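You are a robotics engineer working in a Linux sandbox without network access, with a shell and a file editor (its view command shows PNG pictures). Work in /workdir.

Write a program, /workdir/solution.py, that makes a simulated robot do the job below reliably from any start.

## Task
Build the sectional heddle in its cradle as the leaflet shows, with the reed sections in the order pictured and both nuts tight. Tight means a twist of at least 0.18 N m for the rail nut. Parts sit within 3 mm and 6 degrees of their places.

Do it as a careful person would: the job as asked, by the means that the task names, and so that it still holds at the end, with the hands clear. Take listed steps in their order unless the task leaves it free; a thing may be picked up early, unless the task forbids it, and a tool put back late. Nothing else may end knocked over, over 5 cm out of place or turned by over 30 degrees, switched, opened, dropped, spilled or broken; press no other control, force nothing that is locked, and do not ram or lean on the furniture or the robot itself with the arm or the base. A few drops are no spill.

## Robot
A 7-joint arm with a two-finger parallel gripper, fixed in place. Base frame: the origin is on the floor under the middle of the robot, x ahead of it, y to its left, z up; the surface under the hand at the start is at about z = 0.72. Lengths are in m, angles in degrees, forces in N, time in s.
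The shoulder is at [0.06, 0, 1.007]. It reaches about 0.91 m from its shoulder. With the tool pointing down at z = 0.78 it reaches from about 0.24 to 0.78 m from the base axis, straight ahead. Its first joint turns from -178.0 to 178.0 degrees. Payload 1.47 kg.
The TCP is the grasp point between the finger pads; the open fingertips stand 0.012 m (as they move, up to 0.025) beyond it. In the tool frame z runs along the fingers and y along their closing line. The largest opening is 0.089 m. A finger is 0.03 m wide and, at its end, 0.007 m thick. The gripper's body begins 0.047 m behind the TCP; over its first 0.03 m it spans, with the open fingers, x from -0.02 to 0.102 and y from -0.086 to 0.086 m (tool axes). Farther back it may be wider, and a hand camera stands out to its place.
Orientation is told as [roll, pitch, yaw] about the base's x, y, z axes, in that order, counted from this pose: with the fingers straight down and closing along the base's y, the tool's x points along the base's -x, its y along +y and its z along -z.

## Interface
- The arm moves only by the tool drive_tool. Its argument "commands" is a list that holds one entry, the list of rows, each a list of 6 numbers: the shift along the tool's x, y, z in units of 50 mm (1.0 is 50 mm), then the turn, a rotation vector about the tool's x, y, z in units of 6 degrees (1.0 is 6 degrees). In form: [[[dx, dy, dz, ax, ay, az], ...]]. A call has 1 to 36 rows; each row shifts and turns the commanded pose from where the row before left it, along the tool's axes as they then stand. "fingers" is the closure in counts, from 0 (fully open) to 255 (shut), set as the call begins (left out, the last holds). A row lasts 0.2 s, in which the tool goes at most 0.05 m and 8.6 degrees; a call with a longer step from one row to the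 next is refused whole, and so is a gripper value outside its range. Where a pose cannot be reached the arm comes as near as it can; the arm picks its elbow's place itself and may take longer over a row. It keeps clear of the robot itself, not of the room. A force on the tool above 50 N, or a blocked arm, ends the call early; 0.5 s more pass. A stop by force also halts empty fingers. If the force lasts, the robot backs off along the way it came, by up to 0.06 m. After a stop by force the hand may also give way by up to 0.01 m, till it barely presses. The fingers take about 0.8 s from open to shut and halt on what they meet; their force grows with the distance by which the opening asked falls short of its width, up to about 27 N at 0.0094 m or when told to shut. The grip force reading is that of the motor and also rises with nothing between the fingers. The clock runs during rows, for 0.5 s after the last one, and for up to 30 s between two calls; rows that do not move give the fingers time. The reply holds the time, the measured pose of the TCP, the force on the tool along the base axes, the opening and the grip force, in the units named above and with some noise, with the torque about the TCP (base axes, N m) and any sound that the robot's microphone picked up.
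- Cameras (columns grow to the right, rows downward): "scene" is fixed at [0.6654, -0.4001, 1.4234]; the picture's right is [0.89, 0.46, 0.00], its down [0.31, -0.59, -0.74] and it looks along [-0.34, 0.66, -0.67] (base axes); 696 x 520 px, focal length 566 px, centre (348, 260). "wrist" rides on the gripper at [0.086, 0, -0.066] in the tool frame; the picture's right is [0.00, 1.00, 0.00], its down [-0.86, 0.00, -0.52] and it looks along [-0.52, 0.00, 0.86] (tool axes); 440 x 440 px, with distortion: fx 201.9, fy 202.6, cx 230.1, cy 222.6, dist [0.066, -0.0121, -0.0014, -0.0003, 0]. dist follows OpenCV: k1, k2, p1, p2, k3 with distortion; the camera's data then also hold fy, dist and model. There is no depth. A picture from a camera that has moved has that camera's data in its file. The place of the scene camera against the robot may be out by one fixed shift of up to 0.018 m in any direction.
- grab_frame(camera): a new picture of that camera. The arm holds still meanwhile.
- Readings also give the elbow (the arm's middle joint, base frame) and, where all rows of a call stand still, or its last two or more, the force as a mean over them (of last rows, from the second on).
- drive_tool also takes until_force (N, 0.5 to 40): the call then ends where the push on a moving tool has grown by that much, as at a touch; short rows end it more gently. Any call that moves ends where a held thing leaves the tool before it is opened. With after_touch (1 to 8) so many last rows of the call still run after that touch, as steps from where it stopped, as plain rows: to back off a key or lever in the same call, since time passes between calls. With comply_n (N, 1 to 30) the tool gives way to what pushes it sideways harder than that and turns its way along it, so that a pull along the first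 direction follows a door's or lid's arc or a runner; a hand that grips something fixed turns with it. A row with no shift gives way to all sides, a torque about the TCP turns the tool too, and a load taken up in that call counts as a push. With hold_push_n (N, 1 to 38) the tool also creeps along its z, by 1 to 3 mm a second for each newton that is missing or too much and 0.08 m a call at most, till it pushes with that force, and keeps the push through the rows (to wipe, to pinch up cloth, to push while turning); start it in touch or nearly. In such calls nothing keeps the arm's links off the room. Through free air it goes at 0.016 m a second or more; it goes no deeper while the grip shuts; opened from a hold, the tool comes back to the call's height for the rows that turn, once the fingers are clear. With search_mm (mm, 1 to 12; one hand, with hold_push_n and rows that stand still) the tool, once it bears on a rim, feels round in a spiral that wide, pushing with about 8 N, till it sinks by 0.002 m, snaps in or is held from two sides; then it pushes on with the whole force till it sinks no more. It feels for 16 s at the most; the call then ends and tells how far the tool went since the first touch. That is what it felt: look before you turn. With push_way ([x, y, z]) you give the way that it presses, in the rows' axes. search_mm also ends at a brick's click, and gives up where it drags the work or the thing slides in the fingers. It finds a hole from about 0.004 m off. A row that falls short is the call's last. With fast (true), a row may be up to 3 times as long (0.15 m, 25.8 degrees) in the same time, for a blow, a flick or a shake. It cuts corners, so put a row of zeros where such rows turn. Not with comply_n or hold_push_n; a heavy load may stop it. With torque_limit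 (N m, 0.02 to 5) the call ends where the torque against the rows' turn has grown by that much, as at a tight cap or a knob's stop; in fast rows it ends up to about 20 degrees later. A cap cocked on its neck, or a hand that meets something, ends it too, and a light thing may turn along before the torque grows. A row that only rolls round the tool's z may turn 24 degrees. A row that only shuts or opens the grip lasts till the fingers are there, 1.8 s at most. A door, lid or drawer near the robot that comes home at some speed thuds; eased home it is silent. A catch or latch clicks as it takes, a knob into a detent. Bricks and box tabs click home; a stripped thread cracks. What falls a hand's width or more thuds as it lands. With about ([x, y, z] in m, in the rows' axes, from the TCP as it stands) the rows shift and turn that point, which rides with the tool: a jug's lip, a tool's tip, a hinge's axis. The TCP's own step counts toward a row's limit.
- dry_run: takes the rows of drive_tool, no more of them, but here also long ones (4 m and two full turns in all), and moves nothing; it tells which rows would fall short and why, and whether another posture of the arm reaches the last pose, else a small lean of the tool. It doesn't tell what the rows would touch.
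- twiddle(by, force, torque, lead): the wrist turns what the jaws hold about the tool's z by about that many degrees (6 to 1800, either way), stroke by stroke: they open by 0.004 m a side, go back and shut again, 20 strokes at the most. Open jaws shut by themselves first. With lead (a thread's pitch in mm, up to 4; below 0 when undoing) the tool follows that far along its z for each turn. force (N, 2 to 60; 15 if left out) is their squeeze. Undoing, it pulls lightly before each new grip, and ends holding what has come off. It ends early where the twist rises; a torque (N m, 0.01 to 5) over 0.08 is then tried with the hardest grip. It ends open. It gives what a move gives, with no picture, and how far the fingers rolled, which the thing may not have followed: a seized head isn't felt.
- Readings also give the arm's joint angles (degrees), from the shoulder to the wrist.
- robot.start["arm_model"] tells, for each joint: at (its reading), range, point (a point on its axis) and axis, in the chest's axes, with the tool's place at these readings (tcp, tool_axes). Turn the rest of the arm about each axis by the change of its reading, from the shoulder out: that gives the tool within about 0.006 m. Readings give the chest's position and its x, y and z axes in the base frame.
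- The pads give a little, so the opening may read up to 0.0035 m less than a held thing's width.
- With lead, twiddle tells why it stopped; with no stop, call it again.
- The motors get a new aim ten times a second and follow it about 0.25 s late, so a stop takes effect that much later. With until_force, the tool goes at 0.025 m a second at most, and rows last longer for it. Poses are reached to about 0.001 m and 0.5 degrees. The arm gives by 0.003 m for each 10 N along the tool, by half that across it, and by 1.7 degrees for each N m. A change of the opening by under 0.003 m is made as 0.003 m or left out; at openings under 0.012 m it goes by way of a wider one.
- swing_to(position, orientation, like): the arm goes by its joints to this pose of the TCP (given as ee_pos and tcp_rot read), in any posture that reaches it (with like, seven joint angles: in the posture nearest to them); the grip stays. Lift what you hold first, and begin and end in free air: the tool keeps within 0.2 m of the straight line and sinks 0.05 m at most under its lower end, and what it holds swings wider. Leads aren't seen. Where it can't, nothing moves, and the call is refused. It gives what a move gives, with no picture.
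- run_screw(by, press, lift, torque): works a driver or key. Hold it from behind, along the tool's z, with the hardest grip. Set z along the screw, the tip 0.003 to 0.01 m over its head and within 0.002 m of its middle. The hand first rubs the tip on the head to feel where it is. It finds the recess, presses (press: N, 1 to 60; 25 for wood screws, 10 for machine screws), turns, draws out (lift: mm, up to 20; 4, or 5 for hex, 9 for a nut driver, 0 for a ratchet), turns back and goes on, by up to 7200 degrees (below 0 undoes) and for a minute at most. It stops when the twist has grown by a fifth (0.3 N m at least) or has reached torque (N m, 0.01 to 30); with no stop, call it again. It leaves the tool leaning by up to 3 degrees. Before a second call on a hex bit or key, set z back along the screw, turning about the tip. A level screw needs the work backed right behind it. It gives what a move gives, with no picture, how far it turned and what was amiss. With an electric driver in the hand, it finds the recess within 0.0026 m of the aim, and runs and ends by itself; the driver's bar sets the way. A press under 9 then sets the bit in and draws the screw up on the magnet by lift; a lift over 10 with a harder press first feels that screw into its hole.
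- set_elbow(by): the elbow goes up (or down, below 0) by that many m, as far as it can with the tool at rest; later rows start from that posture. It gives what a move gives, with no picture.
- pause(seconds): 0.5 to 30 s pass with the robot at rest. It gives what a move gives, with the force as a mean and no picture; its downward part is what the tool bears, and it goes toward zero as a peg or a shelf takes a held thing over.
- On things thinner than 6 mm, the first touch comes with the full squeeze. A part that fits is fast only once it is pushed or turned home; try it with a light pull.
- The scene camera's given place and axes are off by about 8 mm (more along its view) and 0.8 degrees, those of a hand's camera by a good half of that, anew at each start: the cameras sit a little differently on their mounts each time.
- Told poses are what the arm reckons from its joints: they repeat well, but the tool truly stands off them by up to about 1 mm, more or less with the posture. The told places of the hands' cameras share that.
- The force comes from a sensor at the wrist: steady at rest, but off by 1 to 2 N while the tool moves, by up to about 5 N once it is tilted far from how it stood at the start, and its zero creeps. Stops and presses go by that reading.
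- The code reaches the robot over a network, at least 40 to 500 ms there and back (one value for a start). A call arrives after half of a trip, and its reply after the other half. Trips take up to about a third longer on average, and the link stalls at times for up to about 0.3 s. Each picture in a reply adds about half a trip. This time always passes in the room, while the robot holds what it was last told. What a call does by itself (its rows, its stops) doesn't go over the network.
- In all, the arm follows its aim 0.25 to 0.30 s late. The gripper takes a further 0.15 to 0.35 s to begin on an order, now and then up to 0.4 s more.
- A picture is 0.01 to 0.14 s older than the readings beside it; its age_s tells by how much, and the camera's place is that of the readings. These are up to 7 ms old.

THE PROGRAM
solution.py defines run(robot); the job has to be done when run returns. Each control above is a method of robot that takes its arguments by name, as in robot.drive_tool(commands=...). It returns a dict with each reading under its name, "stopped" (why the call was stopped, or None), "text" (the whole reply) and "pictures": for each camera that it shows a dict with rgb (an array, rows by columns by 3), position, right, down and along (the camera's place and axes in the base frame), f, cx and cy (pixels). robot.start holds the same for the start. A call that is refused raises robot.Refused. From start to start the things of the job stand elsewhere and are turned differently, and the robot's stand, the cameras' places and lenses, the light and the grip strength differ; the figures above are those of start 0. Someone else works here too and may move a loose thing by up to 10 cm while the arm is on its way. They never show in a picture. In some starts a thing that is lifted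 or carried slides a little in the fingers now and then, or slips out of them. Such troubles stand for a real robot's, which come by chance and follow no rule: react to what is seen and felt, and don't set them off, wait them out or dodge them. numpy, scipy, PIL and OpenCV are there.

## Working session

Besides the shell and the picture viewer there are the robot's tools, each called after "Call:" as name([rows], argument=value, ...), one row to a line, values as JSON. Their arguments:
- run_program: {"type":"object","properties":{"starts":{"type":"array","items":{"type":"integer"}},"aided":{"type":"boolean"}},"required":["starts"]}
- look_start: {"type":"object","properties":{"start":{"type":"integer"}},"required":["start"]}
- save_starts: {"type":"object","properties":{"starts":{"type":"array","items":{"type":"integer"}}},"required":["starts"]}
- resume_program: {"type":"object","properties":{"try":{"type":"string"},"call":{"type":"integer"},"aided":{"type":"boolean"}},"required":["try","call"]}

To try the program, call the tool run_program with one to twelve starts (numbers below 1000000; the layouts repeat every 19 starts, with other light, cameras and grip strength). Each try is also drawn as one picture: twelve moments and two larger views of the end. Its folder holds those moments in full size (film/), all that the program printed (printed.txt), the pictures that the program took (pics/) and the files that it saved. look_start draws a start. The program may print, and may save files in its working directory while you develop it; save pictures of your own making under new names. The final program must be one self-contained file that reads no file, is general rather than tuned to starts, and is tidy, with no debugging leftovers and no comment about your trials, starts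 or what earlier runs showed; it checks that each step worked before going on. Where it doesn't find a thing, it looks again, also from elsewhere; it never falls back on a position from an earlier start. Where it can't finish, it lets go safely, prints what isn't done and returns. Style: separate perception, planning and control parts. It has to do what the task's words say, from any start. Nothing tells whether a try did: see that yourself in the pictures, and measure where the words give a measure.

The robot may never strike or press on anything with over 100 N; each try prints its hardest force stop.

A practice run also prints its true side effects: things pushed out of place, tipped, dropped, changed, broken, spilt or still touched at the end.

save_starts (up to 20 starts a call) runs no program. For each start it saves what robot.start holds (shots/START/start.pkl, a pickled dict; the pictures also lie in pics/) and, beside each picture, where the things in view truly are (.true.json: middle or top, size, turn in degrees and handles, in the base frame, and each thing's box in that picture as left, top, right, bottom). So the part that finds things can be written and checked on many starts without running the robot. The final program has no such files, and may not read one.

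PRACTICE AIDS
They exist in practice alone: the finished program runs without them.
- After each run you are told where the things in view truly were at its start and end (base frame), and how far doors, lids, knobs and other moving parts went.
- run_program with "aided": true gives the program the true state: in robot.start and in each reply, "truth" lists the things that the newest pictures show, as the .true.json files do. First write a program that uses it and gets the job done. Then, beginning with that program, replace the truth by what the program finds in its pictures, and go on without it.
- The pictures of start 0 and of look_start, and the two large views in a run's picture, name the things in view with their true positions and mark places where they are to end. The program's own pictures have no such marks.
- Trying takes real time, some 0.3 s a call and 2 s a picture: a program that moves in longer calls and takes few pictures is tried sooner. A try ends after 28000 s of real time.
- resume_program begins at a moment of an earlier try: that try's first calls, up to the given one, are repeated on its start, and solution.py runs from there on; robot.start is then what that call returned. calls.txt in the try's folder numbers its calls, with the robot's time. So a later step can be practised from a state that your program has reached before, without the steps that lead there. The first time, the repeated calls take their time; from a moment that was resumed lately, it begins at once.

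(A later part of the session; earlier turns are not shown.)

```bash
cd /workdir && cat src/c_vision.py
```

```text
# ======================================================================================
# Perception: pictures, edge search and edge fit
# ======================================================================================

class Camera:
    """Holds how a camera truly sits, relative to its told pose."""

    def __init__(self, on_hand):
        self.on_hand, self.error = on_hand, np.eye(4)


class View:
    """One picture, with the poses of its camera and of the hand."""

    def __init__(self, picture, camera, gap, tool=None):
        self.rgb, self.camera = np.asarray(picture["rgb"], np.uint8), camera
        axes = np.array([picture["right"], picture["down"], picture["along"]]).T
        self.told = frame(Rotation.from_matrix(axes).as_matrix(), picture["position"])
        self.tool = self.told @ inv(CAMERA_ON_TOOL) if camera.on_hand else tool
        self.focal = np.array([picture["f"], picture.get("fy", picture["f"])])
        self.centre = np.array([picture["cx"], picture["cy"]]) - 0.5
        self.lens = np.array(picture.get("dist", np.zeros(5)), float)
        self.size = np.array(self.rgb.shape[1::-1])
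        self.hand = finger_solids(gap) + (HAND_BODY[:1] if camera.on_hand else HAND_BODY + [HAND_CAMERA])
        lab = cv2.cvtColor(self.rgb.astype(np.float32) / 255, cv2.COLOR_RGB2Lab)
        self.lab = cv2.GaussianBlur(lab, (0, 0), 0.6)

    @property
    def pose(self):
        return self.told @ self.camera.error

    def pixels(self, points):
        """Where points given in the camera's own frame fall in the picture."""
        flat = np.clip(points[..., :2] / np.maximum(points[..., 2:], 1e-4), -1.45, 1.45)
        x, y = flat[..., 0], flat[..., 1]
        k1, k2, p1, p2, k3 = self.lens.tolist()
        r2 = x * x + y * y
        gain = 1 + r2 * (k1 + r2 * (k2 + r2 * k3))
        bent = np.stack([x * gain + 2 * p1 * x * y + p2 * (r2 + 2 * x * x),
                         y * gain + 2 * p2 * x * y + p1 * (r2 + 2 * y * y)], -1)
        return bent * self.focal + self.centre

    def project(self, points):
        return self.pixels(moved(inv(self.pose), points))

    def rays(self, pixels):
        matrix = np.array([[self.focal[0], 0, self.centre[0]], [0, self.focal[1], self.centre[1]], [0, 0, 1]])
        flat = cv2.undistortPointsIter(np.array(pixels, float)[:, None], matrix, self.lens, None, None, (3, 20, 1e-9))
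        return unit(np.c_[flat[:, 0], np.ones(len(flat))])

    def inside(self, pixels, border=4):
        return ((pixels >= border) & (pixels <= self.size - 1 - border)).all(-1)

    def edges(self):
        field = edge_field(self.lab, 2).astype(np.complex64)
        return np.dstack([field.real, field.imag])

    def edge_match(self, pixels, normals):
        """From 0 to 1, how clearly edges with these normals run through the pixels."""
        found, doubled = sample(self.edges, pixels), (normals @ [1, 1j]) ** 2
        return np.maximum(found[..., 0] * doubled.real + found[..., 1] * doubled.imag, 0)

    def open_area(self):
        """A picture that is 1 where the hand does not block the view."""
        mask = np.ones(self.rgb.shape[:2], np.uint8)
        for solid in self.hand:
            points = moved(inv(self.pose) @ self.tool, solid.skin(15 * MM))
            points = points[points[:, 2] > 5 * MM]
            if len(points) > 2:
                cv2.fillConvexPoly(mask, cv2.convexHull(self.pixels(points).round().astype(np.int32)), 0)
        return cv2.erode(mask, np.ones((9, 9), np.uint8))

    def hidden(self, points, parts, own=None):
        """Which of the points (base frame) lie behind the hand or one of the parts."""
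        bodies = [(self.tool, self.hand, 0.7 * MM)]
        bodies += [(part.pose_in(self), part.shape.solids, -0.1 * MM if part is own else 0.5 * MM) for part in parts]
        hidden = np.zeros(len(points), bool)
        for pose, solids, margin in bodies:
            local, eye = moved(inv(pose), points), moved(inv(pose), self.pose[:3, 3])
            sight = unit(local - eye)
            for solid in solids:
                reach = solid.middle - eye
                near = ~hidden & (reach @ reach - (sight @ reach) ** 2 < (solid.radius + 2 * MM) ** 2)
                if near.any():
                    hidden[near] = solid.hides(local[near], eye, margin)
        return hidden


def sample(image, pixels):
    pixels = np.asarray(pixels, np.float32)
    return cv2.remap(image, pixels[..., 0], pixels[..., 1], cv2.INTER_LINEAR, borderMode=cv2.BORDER_REPLICATE)


def edge_field(lab, floor):
    """Edge strength (0 to 1) as the size of a complex number whose angle is twice that of the edge's normal."""
    slope = cv2.Sobel(lab, cv2.CV_32F, 1, 0, scale=1 / 8) + 1j * cv2.Sobel(lab, cv2.CV_32F, 0, 1, scale=1 / 8)
    return (slope ** 2).sum(2) / ((np.abs(slope) ** 2).sum(2) + floor ** 2)


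def balanced(tangents, weights):
    """Weights that add up to 1 and keep a part's long edges from drowning out its short ones."""
    ways = np.abs(tangents).argmax(1)
    weights = weights / np.sqrt(np.bincount(ways, weights)[ways] + 5)
    return weights / weights.sum()


def draw_by(weights, count):
    """Evenly spread indices, each as often as its weight asks."""
    return np.searchsorted(np.cumsum(weights), (np.arange(count) + 0.5) / count * weights.sum())


class TableMap:
    """Edges that several views agree on, in level planes over a stretch of the table."""

    def __init__(self, views, origin, half_size, cell=2 * MM):
        self.views, self.origin, self.cell = views, origin, cell
        self.xs, self.ys = np.meshgrid(*[np.arange(-half, half, cell) for half in half_size])
        self.padded = [fft.next_fast_len(n + int(0.2 / cell)) for n in self.xs.shape]
        self.masks, self.spectra = [view.open_area() for view in views], {}

    def _spectrum(self, z):
        if z not in self.spectra:
            total, weights = 0, 0.5 if len(self.views) > 1 else 1e-3
            points = np.dstack([self.xs, self.ys, np.full(self.xs.shape, z)])
            for view, mask in zip(self.views, self.masks):
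                pixels = view.pixels(moved(inv(view.pose) @ self.origin, points))
                du, dv = np.gradient(pixels, axis=1), np.gradient(pixels, axis=0)
                detail = np.abs(du[..., 0] * dv[..., 1] - du[..., 1] * dv[..., 0]) / np.maximum(
                    np.maximum(norm(du, axis=2), norm(dv, axis=2)), 1e-6)
                weight = np.minimum(detail / self.cell * 2 * MM, 1.2) ** 2 * view.inside(pixels) * sample(mask, pixels)
                total, weights = total + weight * edge_field(sample(view.lab, pixels), 2.5), weights + weight
            self.spectra[z] = fft.fft2((total / weights).astype(np.complex64), self.padded)
        return self.spectra[z]

    def search(self, shape, base=0.0, count=6):
        """The likeliest poses of a part that stands at this height over the table, the best first."""
        points, tangents = shape.points[shape.telling], shape.tangents[shape.telling]
        spots = (points[:, 0] + 1j * points[:, 1]) / self.cell
        normals = -(tangents[:, 0] + 1j * tangents[:, 1]) ** 2 * balanced(tangents, np.ones(len(points)))
        levels = (points[:, 2] + base).round(4)
        yaws = [0.0] if shape.is_round else np.linspace(0, np.pi, int(np.pi * np.abs(spots).max() / 1.2), False)
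        best, best_yaw = np.full(self.xs.shape, -1.0), np.zeros(self.xs.shape)
        for yaw in yaws:
            spin, product = np.exp(1j * yaw), 0
            for z in np.unique(levels):
                at, pattern = spots[levels == z] * spin, np.zeros(self.padded, np.complex64)
                np.add.at(pattern, (at.imag.round().astype(int), at.real.round().astype(int)),
                          normals[levels == z] * spin ** 2)
                product = product + self._spectrum(z) * np.conj(fft.fft2(pattern))
            score = fft.ifft2(product).real[:best.shape[0], :best.shape[1]]
            best_yaw[score > best] = yaw
            best = np.maximum(best, score)
        found = []
        for _ in range(count):
            i = np.unravel_index(best.argmax(), best.shape)
            found.append(self.origin @ upright(self.xs[i], self.ys[i], base, best_yaw[i]))
            best[np.hypot(self.xs - self.xs[i], self.ys - self.ys[i]) < 15 * MM] = -1
        return found


def tints(lab):
    """Lab's a and b relative to the brightness, which light and shade hardly change."""
    return 100 * lab[..., 1:] / (lab[..., :1] + 16)


def likeness(tint, wanted):
    return np.exp(-0.5 * (((tint - np.array(wanted)) / (6, 11)) ** 2).sum(-1))


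class SpaceMap:
    """Edges and colours that several views agree on, in the free space over the table."""

    CELL, SIZE, LEVELS = 3 * MM, (48, 150, 347), 11
    WAYS = np.array([way[:3, 0] for way in dome(22 * DEG) if way[2, 0] > 0 or way[1, 0] >= 0], np.float32)

    def __init__(self, views, origin, parts, wanted):
        """Gives each cell marks from 0 to 4: for an edge along each of the ways, and for each wanted tint."""
        self.origin = origin @ shift(-0.52, -0.24, 0)
        layers = [(view.open_area(), edge_field(cv2.GaussianBlur(view.lab, (0, 0), 1), 2).astype(np.complex64),
                   np.dstack([likeness(tints(view.lab), tint) for tint in wanted.values()]).astype(np.float32))
                  for view in views]
        self.room = self._room(parts)
        marks = np.zeros((len(self.WAYS) + len(wanted), len(self.room)), np.uint8)
        for cells in np.split(np.arange(len(self.room)), self.SIZE[0]):
            cells = cells[self.room[cells] > 2 * MM]
            marks[:, cells] = np.clip(self._agreement(self._places(cells), views, layers), 0, 4).T
        for row in marks:
            row[:] = ndimage.maximum_filter(row.reshape(self.SIZE), 2).ravel()
        self.edges, self.colours = marks[:len(self.WAYS)], dict(zip(wanted, marks[len(self.WAYS):]))

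    def _places(self, cells):
        return np.transpose(np.unravel_index(cells, self.SIZE)[::-1]).astype(np.float32) * self.CELL

    def _room(self, parts):
        """How far each cell is from the parts, where it is near one; below 0 inside."""
        room = np.ones(np.prod(self.SIZE), np.float32)
        numbers = np.arange(len(room), dtype=np.int32).reshape(self.SIZE)
        for part in parts:
            pose = inv(self.origin) @ part.pose
            for solid in part.shape.solids:
                corners = np.maximum(moved(pose, solid.corners)[:, ::-1] / self.CELL, 3).astype(int)
                near = numbers[tuple(map(slice, corners.min(0) - 3, corners.max(0) + 4))].ravel()
                room[near] = np.minimum(room[near], solid.clearance(moved(inv(pose), self._places(near))))
        return room

    def bears(self, part, slack=5 * MM):
        """Whether a part could rest as it is: its centroid must be about over what it touches."""
        pose = inv(self.origin) @ part.pose
        points, centroid = moved(pose, part.shape.cloud), moved(pose, part.shape.centroid)
        room = self.room[np.ravel_multi_index((points[:, ::-1].T / self.CELL).round().astype(int), self.SIZE, "clip")]
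        touching = points[np.minimum(room, points[:, 2]) < slack, :2].astype(np.float32)
        overhang = 3 * slack if part.shape in RAILS else slack
        return len(touching) > 0 and cv2.pointPolygonTest(cv2.convexHull(touching), centroid[:2], True) > -overhang

    def _agreement(self, places, views, layers):
        """How well the views agree at each place, on each way of an edge and on each tint."""
        i, j = np.triu_indices(3)
        weights, tensor = np.full((len(places), 1), 0.7), np.zeros((len(places), 6))
        colours = np.zeros((len(places), layers[0][2].shape[2]))
        for view, (mask, field, alike) in zip(views, layers):
            to_camera = (inv(view.pose) @ self.origin).astype(np.float32)
            points = moved(to_camera, places)
            near = np.flatnonzero((np.abs(points[:, :2]).max(1) < 1.1 * points[:, 2]) & (norm(points, axis=1) < 0.45))
            points, pixels = points[near], view.pixels(points[near])
            u, v = np.clip(pixels.round(), 0, view.size - 1).astype(np.int16).T
            weight = (view.inside(pixels) * mask[v, u] * np.minimum(0.22 / norm(points, axis=1), 1) ** 2)[:, None]
            flat = (points[:, :1] + 1j * points[:, 1:2]) / points[:, 2:]
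            across = to_camera[0, :3] + 1j * to_camera[1, :3] - flat * to_camera[2, :3]
            across /= np.sqrt(1 + abs(flat) ** 2 / 2)
            tensor[near] -= (weight * field[v, u, None].conj() * across[:, i] * across[:, j]).real
            colours[near] += weight * alike[v, u]
            weights[near] += weight
        return np.c_[9 * tensor @ (np.where(i == j, 1, 2) * self.WAYS[:, i] * self.WAYS[:, j]).T, 8 * colours] / weights

    def search(self, shape, attitudes, count, name=None):
        """The likeliest poses of a part that rests on or just over the table in one of these attitudes, and
        only a few for each spot. Without the part's name its colour does not count."""
        sides = [shape.edges_from(eye) for eye in np.eye(3)[:2]]
        points, tangents = (np.vstack([side[k] for side in sides]) for k in (0, 1))
        chosen = draw_by(balanced(tangents, np.ones(len(points))), 43)
        points, tangents = np.vstack([points[chosen], shape.core(20)]), tangents[chosen]
        strides = np.array([1, self.SIZE[2], self.SIZE[1] * self.SIZE[2]])
        length = self.LEVELS * strides[2]
        best, which, starts = np.zeros(length, np.uint8), np.zeros(length, int), []
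        for number, attitude in enumerate(attitudes):
            starts.append(shift(*-moved(attitude, points).min(0)) @ attitude)
            cells = (moved(starts[-1], points) / self.CELL + 0.5).astype(int)
            cells[:, 2] = np.minimum(cells[:, 2], self.SIZE[0] - self.LEVELS - 2)
            layers = [self.edges[way] for way in np.abs(tangents @ attitude[:3, :3].T @ self.WAYS.T).argmax(1)]
            score = np.zeros(length, np.uint8)
            for first, layer in zip(cells @ strides, layers + (20 * [self.colours[name]] if name else [])):
                score += layer[first:first + length]
            better = np.flatnonzero(score > best)
            best[better], which[better] = score[better], number
        found, middles = [], np.zeros((0, 3))
        for cell in np.argsort(~best, kind="stable")[:20000]:
            pose = self.origin @ shift(*self._places(cell) - self.CELL / 2) @ starts[which[cell]]
            apart = norm(middles - moved(pose, shape.middle), axis=1)
            if (apart > 7 * MM).all() and (apart < 50 * MM).sum() < 4:
                found, middles = found + [pose], np.vstack([middles, moved(pose, shape.middle)])
            if len(found) == count:
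                break
        return found


class Outline:
    """The edge points of one part that one view should show."""

    def __init__(self, part, view, parts):
        self.part, self.view = part, view
        pose = part.pose_in(view)
        self.points, self.tangents, self.ids = part.shape.edges_from(moved(inv(pose), view.pose[:3, 3]))
        pixels, normals, gain = self.drawn()
        keep = view.inside(pixels) & (gain * part.shape.spacing > 0.5)
        keep[keep] = ~view.hidden(moved(pose, self.points[keep]), {part, *parts}, part)
        self.points, self.tangents, self.ids = self.points[keep], self.tangents[keep], self.ids[keep]
        pixels, normals = pixels[keep], normals[keep]
        self.weights = np.minimum(gain[keep] * part.shape.spacing / 3, 1)
        if len(pixels):
            i, j = cKDTree(pixels).query_pairs(5, output_type="ndarray").T
            apart = np.abs(((pixels[i] - pixels[j]) * normals[i]).sum(1))
            crowded = ((self.ids[i] != self.ids[j]) & (apart > 0.4) & (apart < 2.2)
                       & (np.abs((normals[i] * normals[j]).sum(1)) > 0.9))
            self.weights[np.unique(np.r_[i[crowded], j[crowded]])] *= 0.25

    def in_camera(self):
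        return inv(self.view.pose) @ self.part.pose_in(self.view)

    def drawn(self):
        """Pixels, normals and pixels per metre along the edge."""
        pose = self.in_camera()
        pixels = self.view.pixels(moved(pose, self.points))
        along = (self.view.pixels(moved(pose, self.points + 1e-4 * self.tangents)) - pixels) / 1e-4
        return pixels, unit(along) @ [[0, 1], [-1, 0]], norm(along, axis=1)

    def measure(self, reach):
        """For each point: how many pixels off the nearest good edge lies, and its contrast (0 for none)."""
        pixels, normals, _ = self.drawn()
        steps = np.arange(-np.ceil(4 * reach + 3), np.ceil(4 * reach + 3) + 1) / 2
        across = pixels[:, None] + steps[None, :, None] * normals[:, None]
        along = (normals @ [[0, -1], [1, 0]])[:, None]
        before, middle, after = (sample(self.view.lab, across + k * along) for k in (-1, 0, 1))
        profile = (before + middle + after) / 3
        slope = norm(profile[:, 2:] - profile[:, :-2], axis=2)
        askew = norm(after - before, axis=2)[:, 2:-2] / 2
        left, peak, right = slope[:, :-2], slope[:, 1:-1], slope[:, 2:]
        offsets = steps[2:-2] + 0.25 * (right - left) / np.maximum(2 * peak - left - right, 1e-6)
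        real = (peak > left) & (peak >= right) & (peak > 1.2) & (askew < 0.7 * peak)
        merit = real * peak / (peak + 6) * np.exp(-0.5 * np.minimum((offsets / reach) ** 2, 50))
        pick = np.arange(len(pixels)), merit.argmax(1)
        return np.where(real[pick], offsets[pick], 0), peak[pick] * real[pick]

    def slopes(self):
        """How the points move along their normals with the part's pose, and with the camera's."""
        pose = self.in_camera()
        points = moved(pose, self.points)
        pixels, normals, _ = self.drawn()
        by_camera = np.stack([((self.view.pixels(points + step) - pixels) * normals).sum(1)
                              for step in np.eye(3) * 1e-5], 1) / 1e-5
        by_part = by_camera @ pose[:3, :3]
        return np.c_[by_part, np.cross(self.points, by_part)], -np.c_[by_camera, np.cross(points, by_camera)]


def outlines(part, views, parts):
    return [outline for outline in (Outline(part, view, parts) for view in views) if len(outline.points) > 3]


def support(part, views, parts):
    """The share of a part's outline that the pictures bear out; 0 if too little of it is in sight."""
    seen = outlines(part, views, parts)
    if sum(outline.weights.sum() for outline in seen) < 10:
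        return 0.0
    offsets, contrast = np.hstack([outline.measure(1.0) for outline in seen])
    weights = balanced(np.vstack([o.tangents for o in seen]), np.concatenate([o.weights for o in seen]))
    return weights @ ((np.abs(offsets) < 1.0) & (contrast > 2))


def fit(leeway, views, parts, reaches=(3, 2, 1.5, 1, 1, 0.8), also=()):
    """Moves parts and cameras till the outlines lie on the pictures' edges.

    leeway maps each part or camera that may move to the spread allowed in its six freedoms: in level axes
    for a part, or in the tool's while it is held. The parts in also are matched but stay put."""
    free = list(leeway)
    slot = {thing: slice(6 * k, 6 * k + 6) for k, thing in enumerate(free)}
    stiffness = np.zeros((6 * len(free), 6 * len(free)))
    for thing in free:
        axes = np.eye(4)
        if isinstance(thing, Part):
            axes = thing.pose if thing.held else inv(levelled(thing.pose)) @ thing.pose
        root = np.kron(np.eye(2), axes[:3, :3]) / leeway[thing][:, None]
        stiffness[slot[thing], slot[thing]] = root.T @ root
    travelled = np.zeros(6 * len(free))
    for number, reach in enumerate(reaches):
        if number % 3 == 0:
            seen = [o for part in [*free, *also] if isinstance(part, Part) for o in outlines(part, views, parts)]
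        normal, pull = stiffness.copy(), -stiffness @ travelled
        for outline in seen:
            offsets, contrast = outline.measure(reach)
            weights = outline.weights * contrast / (contrast + 4) / (1 + (offsets / (0.5 * reach)) ** 2) ** 2 / 0.5 ** 2
            slopes = np.zeros((len(offsets), len(travelled)))
            for thing, slope in zip((outline.part, outline.view.camera), outline.slopes()):
                if thing in slot:
                    slopes[:, slot[thing]] = slope
            normal += slopes.T @ (weights[:, None] * slopes)
            pull += slopes.T @ (weights * offsets)
        step = np.linalg.solve(normal, pull)
        travelled += step
        for thing in free:
            if isinstance(thing, Part):
                thing.pose = thing.pose @ twist(step[slot[thing]])
            else:
                thing.error = thing.error @ twist(step[slot[thing]])


def shake(part, views, parts):
    """Tries random poses in a shrinking range, which gets a rough pose past the wrong edges."""
    random, pivot, tries = np.random.default_rng(0), part.shape.middle, 600
    levers = np.array([norm(np.delete(part.shape.cloud - pivot, k, 1), axis=1).max() for k in range(3)])
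    spread = np.r_[np.full(3, 2.5 * MM), 4 * MM / levers * (1, 1, 1e-6 if part.shape.is_round else 1)]
    for scale in 0.75 ** np.arange(7):
        steps = random.normal(size=(tries, 6)) * spread * scale * (np.arange(tries) > 0)[:, None]
        spins, scores = Rotation.from_rotvec(steps[:, 3:]).as_matrix(), np.zeros(tries)
        shifts = steps[:, :3] + pivot - spins @ pivot
        seen = outlines(part, views, parts)
        if not seen:
            return
        weights = balanced(np.vstack([o.tangents for o in seen]), np.concatenate([o.weights for o in seen]))
        shares = np.bincount(draw_by(weights, 400), minlength=len(weights))
        for outline, share in zip(seen, np.split(shares, np.cumsum([len(o.points) for o in seen]))):
            if share.any():
                points = outline.points[share > 0] @ spins.transpose(0, 2, 1) + shifts[:, None]
                pixels = outline.view.pixels(moved(outline.in_camera(), points).astype(np.float32))
                scores += outline.view.edge_match(pixels, outline.drawn()[1][share > 0]) @ share[share > 0]
        part.pose = part.pose @ frame(spins[scores.argmax()], shifts[scores.argmax()])
    fit({part: spread / 2}, views, parts, reaches=(1.5, 1, 1))


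def spreads(x, y, z, roll, pitch, yaw):
    """Six spreads from millimetres and degrees."""
    return np.array([x * MM, y * MM, z * MM, roll * DEG, pitch * DEG, yaw * DEG])


CAMERA_LEEWAY = spreads(10, 10, 20, 1, 1, 1)


def match_features(views):
    """For pairs of views: the two views and the rays, in each camera's frame, to features that both show."""
    sift, matcher, features = cv2.SIFT_create(contrastThreshold=0.02), cv2.BFMatcher(), []
    for view in views:
        keys, codes = sift.detectAndCompute(cv2.cvtColor(view.rgb, cv2.COLOR_RGB2GRAY),
                                            cv2.erode(view.open_area(), np.ones((31, 31), np.uint8)))
        if len(keys) > 10:
            features.append((view, view.rays(np.array([key.pt for key in keys]) - 0.25), codes))
    matches = []
    for (a, rays_a, codes_a), (b, rays_b, codes_b) in itertools.combinations(features, 2):
        good = [m for m, rival in matcher.knnMatch(codes_a, codes_b, k=2) if m.distance < 0.75 * rival.distance]
        if good and distance(a.told, b.told) > 30 * MM:
            matches.append((a, b, rays_a[[m.queryIdx for m in good]], rays_b[[m.trainIdx for m in good]]))
    return matches


def calibrate(camera, matches):
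    """Finds how the hand's camera sits from how features move between views."""
    def misses(vector):
        error, rows = twist(vector), [vector / CAMERA_LEEWAY * 0.3]
        for a, b, rays_a, rays_b in matches:
            motion = inv(a.told @ error) @ b.told @ error
            turned, base = rays_b @ motion[:3, :3].T, unit(motion[:3, 3])
            plane_a, plane_b = np.cross(base, rays_a), np.cross(base, turned)
            rows.append(a.focal[0] * (plane_a * turned).sum(1) / np.sqrt((plane_a ** 2 + plane_b ** 2).sum(1)))
        return np.concatenate(rows)

    vector = np.zeros(6)
    for scale in (3, 1, 0.4):
        vector = least_squares(misses, vector, loss="cauchy", f_scale=scale, x_scale=0.01).x
    camera.error = twist(vector)


def triangulate(matches):
    """The places (base frame) of the matched features whose rays meet."""
    points = [np.zeros((0, 3))]
    for a, b, rays_a, rays_b in matches:
        rays_a, rays_b = rays_a @ a.pose[:3, :3].T, rays_b @ b.pose[:3, :3].T
        base, normals = (b.pose - a.pose)[:3, 3], np.cross(rays_a, rays_b)
        ranges = (np.cross(base, rays_b) * normals).sum(1) / np.maximum((normals ** 2).sum(1), 1e-9)
        good = (norm(normals, axis=1) > 0.12) & (np.abs(unit(normals) @ base) < 1.5 * MM) & (ranges > 0)
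        points.append((a.pose[:3, 3] + ranges[:, None] * rays_a)[good])
    return np.vstack(points)
```

```bash
cd /workdir && cat dev/x_rec.py dev/t_case.py dev/t_stock.py dev/t_pics.py dev/lib.py dev/replay.py
```

```text
import pickle as _pk, time as _time, traceback as _tb, resource as _rs
np.set_printoptions(precision=2,suppress=True,linewidth=220)
CALLS=1300
class _Rec:
    def __init__(s,robot):
        s._r=robot; s.start=robot.start; s.Refused=robot.Refused; s.log=[]; s.f=open('log.stream','wb'); s.put(('start',{},robot.start))
    def put(s,x): s.log.append(0); _pk.dump(x,s.f); s.f.flush()
    def __getattr__(s,name):
        f=getattr(s._r,name)
        def call(**k):
            if len(s.log)>CALLS: raise RuntimeError('call cap')
            try: r=f(**k)
            except s.Refused as e:
                s.put((name,k,str(e))); print('   REFUSED',name,e); raise
            s.put((name,k,r))
            if r.get('stopped'): print('   [%d] %s stopped: %s F=%s'%(len(s.log)-1,name,r['stopped'],r.get('wrist_force')))
            return r
        return call
_run=run
def run(robot):
    rec=_Rec(robot); globals()['REC']=rec
    t=_time.process_time()
    import contextlib
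    with open('out.txt','w',buffering=1) as out:
        try:
            with contextlib.redirect_stdout(out): _run(rec)
        except Exception: print(_tb.format_exc()[-600:]); out.write(_tb.format_exc())
    print(' | '.join(l[:70].strip() for l in open('out.txt') if l.startswith(('Setback','The hed','Not done','Fitted'))))
    print('cpu %.0f'%(_time.process_time()-t),'calls',len(rec.log),'peak MB',_rs.getrusage(0).ru_maxrss//1024)
"""t_case RUN first last : pickle views + bench before the survey"""
from replay import *
def case(run,first,last):
    import lib
    from cases import shape_of
    G,b=replay(run,first)
    arm,L,V=lib.load(run);arm.hand_camera.error=b.arm.hand_camera.error
    views=[V[i] for i in V if first<=i<=last and V[i].camera.on_hand]
    B=lib.Bench(b.bench.origin)
    for p in b.bench.parts:
        if not p.held: q=lib.Part(p.name,shape_of(p.name),p.pose);q.tint=p.tint;B.parts.append(q)
    pickle.dump((views,[(p.name,p.pose,p.tint) for p in B.parts],B.origin),open(f'/workdir/dev/C_{run}_{first}.pkl','wb'))
    print(run,len(views),B.missing())
if __name__=='__main__': case(sys.argv[1],int(sys.argv[2]),int(sys.argv[3]))
from cases import *
from lib import *
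def bench_case(f):
    views,P,o=pickle.load(open(f,'rb'));b=Bench(o)
    for n,p,t in P: q=Part(n,shape_of(n),p);q.tint=t;b.parts.append(q)
    return views,b
if __name__=='__main__':
  import io,contextlib
  for f in sys.argv[2:]:
   for m in sys.argv[1]:
    views,b=bench_case(f);old=list(b.parts);t=time.time();b.misses=int(m)
    with contextlib.redirect_stdout(io.StringIO()): b.take_stock(views)
    print(f,m,'%.0fs'%(time.time()-t),b.missing(),[(p.name,(moved(inv(b.origin),p.centre)/MM).round(),round(lean(p.pose)/DEG),round(float(p.share),2),p.tint.round()) for p in b.parts if p not in old and p.tint is not None],flush=True)
import pickle,sys,numpy as np,cv2
L=pickle.load(open(f'/workdir/runs/{sys.argv[1]}/log.pkl','rb'))
ims=[]
for i in range(int(sys.argv[2]),int(sys.argv[3])+1):
    n,k,r=L[i]
    if n=='grab_frame' and 'wrist' in r['pictures']:
        im=np.array(r['pictures']['wrist']['rgb'],np.uint8)[...,::-1].copy();cv2.putText(im,str(i),(5,20),0,.7,(0,0,255),2);ims.append(im)
ims=ims[::1+(len(ims)-1)//8]
while len(ims)>4 and len(ims)%4: ims.append(ims[0]*0)
cv2.imwrite('/workdir/v/v.png',np.vstack([np.hstack(ims[k:k+4]) for k in range(0,len(ims),4)]))
import sys,glob,pickle,json,os,time
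sys.path.insert(0,'/workdir/dev')
from mont import mont
exec(compile(''.join(open(f).read() for f in sorted(glob.glob('/workdir/src/*.py'))),'/workdir/dev/_all.py','exec'))
open('/workdir/dev/_all.py','w').write(''.join(open(f).read() for f in sorted(glob.glob('/workdir/src/*.py'))))
np.set_printoptions(precision=2,suppress=True,linewidth=200)
def draw(view,parts,s=2,allparts=None,crop=None):
    im=cv2.resize(view.rgb,None,fx=s,fy=s,interpolation=cv2.INTER_CUBIC)
    for p in parts:
        for o in outlines(p,[view],allparts or parts):
            px,n,_=o.drawn();off,c=o.measure(1.)
            for q,f,k,w in zip(px,off,c,o.weights):
                col=(0,255,0) if abs(f)<.5 and k>2 else (0,200,255) if abs(f)<1 and k>2 else (255,0,255)
                cv2.circle(im,tuple(((q+.5)*s-.5).round().astype(int).tolist()),1 if s>2 else 0,col,-1)
    if crop is not None: im=im[crop[1]*s:crop[3]*s,crop[0]*s:crop[2]*s]
    return im
def pv(T): 
    v=untwist(T);return np.r_[v[:3]*1000,v[3:]/DEG]
def truth(start):
    L=[]
    for c in ['scene','wrist']:
        L+=[((t['name'],tuple(t['centre'])),t) for t in json.load(open(f'/workdir/shots/{start}/pics/000_{c}.true.json'))['things']]
    return list(dict(L).values())
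class Fake: pass
def load(run):
    L=pickle.load(open(f'/workdir/runs/{run}/log.pkl','rb'));r=Fake();r.start=L[0][2];arm=Arm(r);V={}
    for i,(n,k,rep) in enumerate(L):
        if isinstance(rep,str): continue
        if n=='grab_frame':
            c=k['camera'];V[i]=View(rep['pictures'][c],arm.hand_camera if c=='wrist' else arm.room_camera,arm.gap,arm.pose)
        elif 'ee_pos' in rep: arm.reply=rep
    return arm,L,V
import pickle,sys,io,contextlib,copy,numpy as np,cv2,os
class Stop(BaseException): pass
class Replay:
    class Refused(Exception): pass
    def __init__(s,L,until,hook=None): s.L=L;s.i=0;s.start=L[0][2];s.until=until;s.log=[0];s.hook=hook
    def __getattr__(s,name):
        def call(**k):
            if s.hook: s.hook(s.i)
            s.i+=1;s.log.append(0)
            if s.i>s.until or s.i>=len(s.L): raise Stop
            n,kk,r=s.L[s.i]
            assert n==name,(s.i,n,name)
            if isinstance(r,str): raise s.Refused(r)
            return r
        return call
def replay(run,until,hook=None,src=None,quiet=True,patch=None):
    """runs the run's own solution on its log; returns (globals, builder)"""
    code=open(src or f'/workdir/runs/{run}/solution.py').read().split('import pickle as _pk')[0]
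    G={'__name__':'sol'};exec(compile(code,src or f'/workdir/runs/{run}/solution.py','exec'),G)
    np.set_printoptions(precision=2,suppress=True,linewidth=220)
    L=pickle.load(open(f'/workdir/runs/{run}/log.pkl','rb'))
    r=Replay(L,until);G['REC']=r
    if patch: patch(G)
    b=G['Builder'](r)
    look=b.arm.look;b.views={}
    def look2(*a,**k):
        v=look(*a,**k);b.views[r.i]=v;return v
    b.arm.look=look2
    r.hook=(lambda i:hook(i,b,G)) if hook else None
    try:
        with contextlib.redirect_stdout(io.StringIO() if quiet else sys.stdout): b.build()
    except Stop: pass
    return G,b
def draw(G,view,parts,s=2,allparts=None,crop=None):
    im=cv2.resize(view.rgb,None,fx=s,fy=s,interpolation=cv2.INTER_CUBIC)
    for p in parts:
        for o in G['outlines'](p,[view],allparts or parts):
            px,n,_=o.drawn();off,c=o.measure(1.)
            for q,f,k,w in zip(px,off,c,o.weights):
                col=(0,255,0) if abs(f)<.5 and k>2 else (0,200,255) if abs(f)<1 and k>2 else (255,0,255)
                cv2.circle(im,tuple(((q+.5)*s-.5).round().astype(int).tolist()),2 if s>5 else 1 if s>2 else 0,col,-1)
    if crop is not None: im=im[crop[1]*s:crop[3]*s,crop[0]*s:crop[2]*s]
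    return im
```

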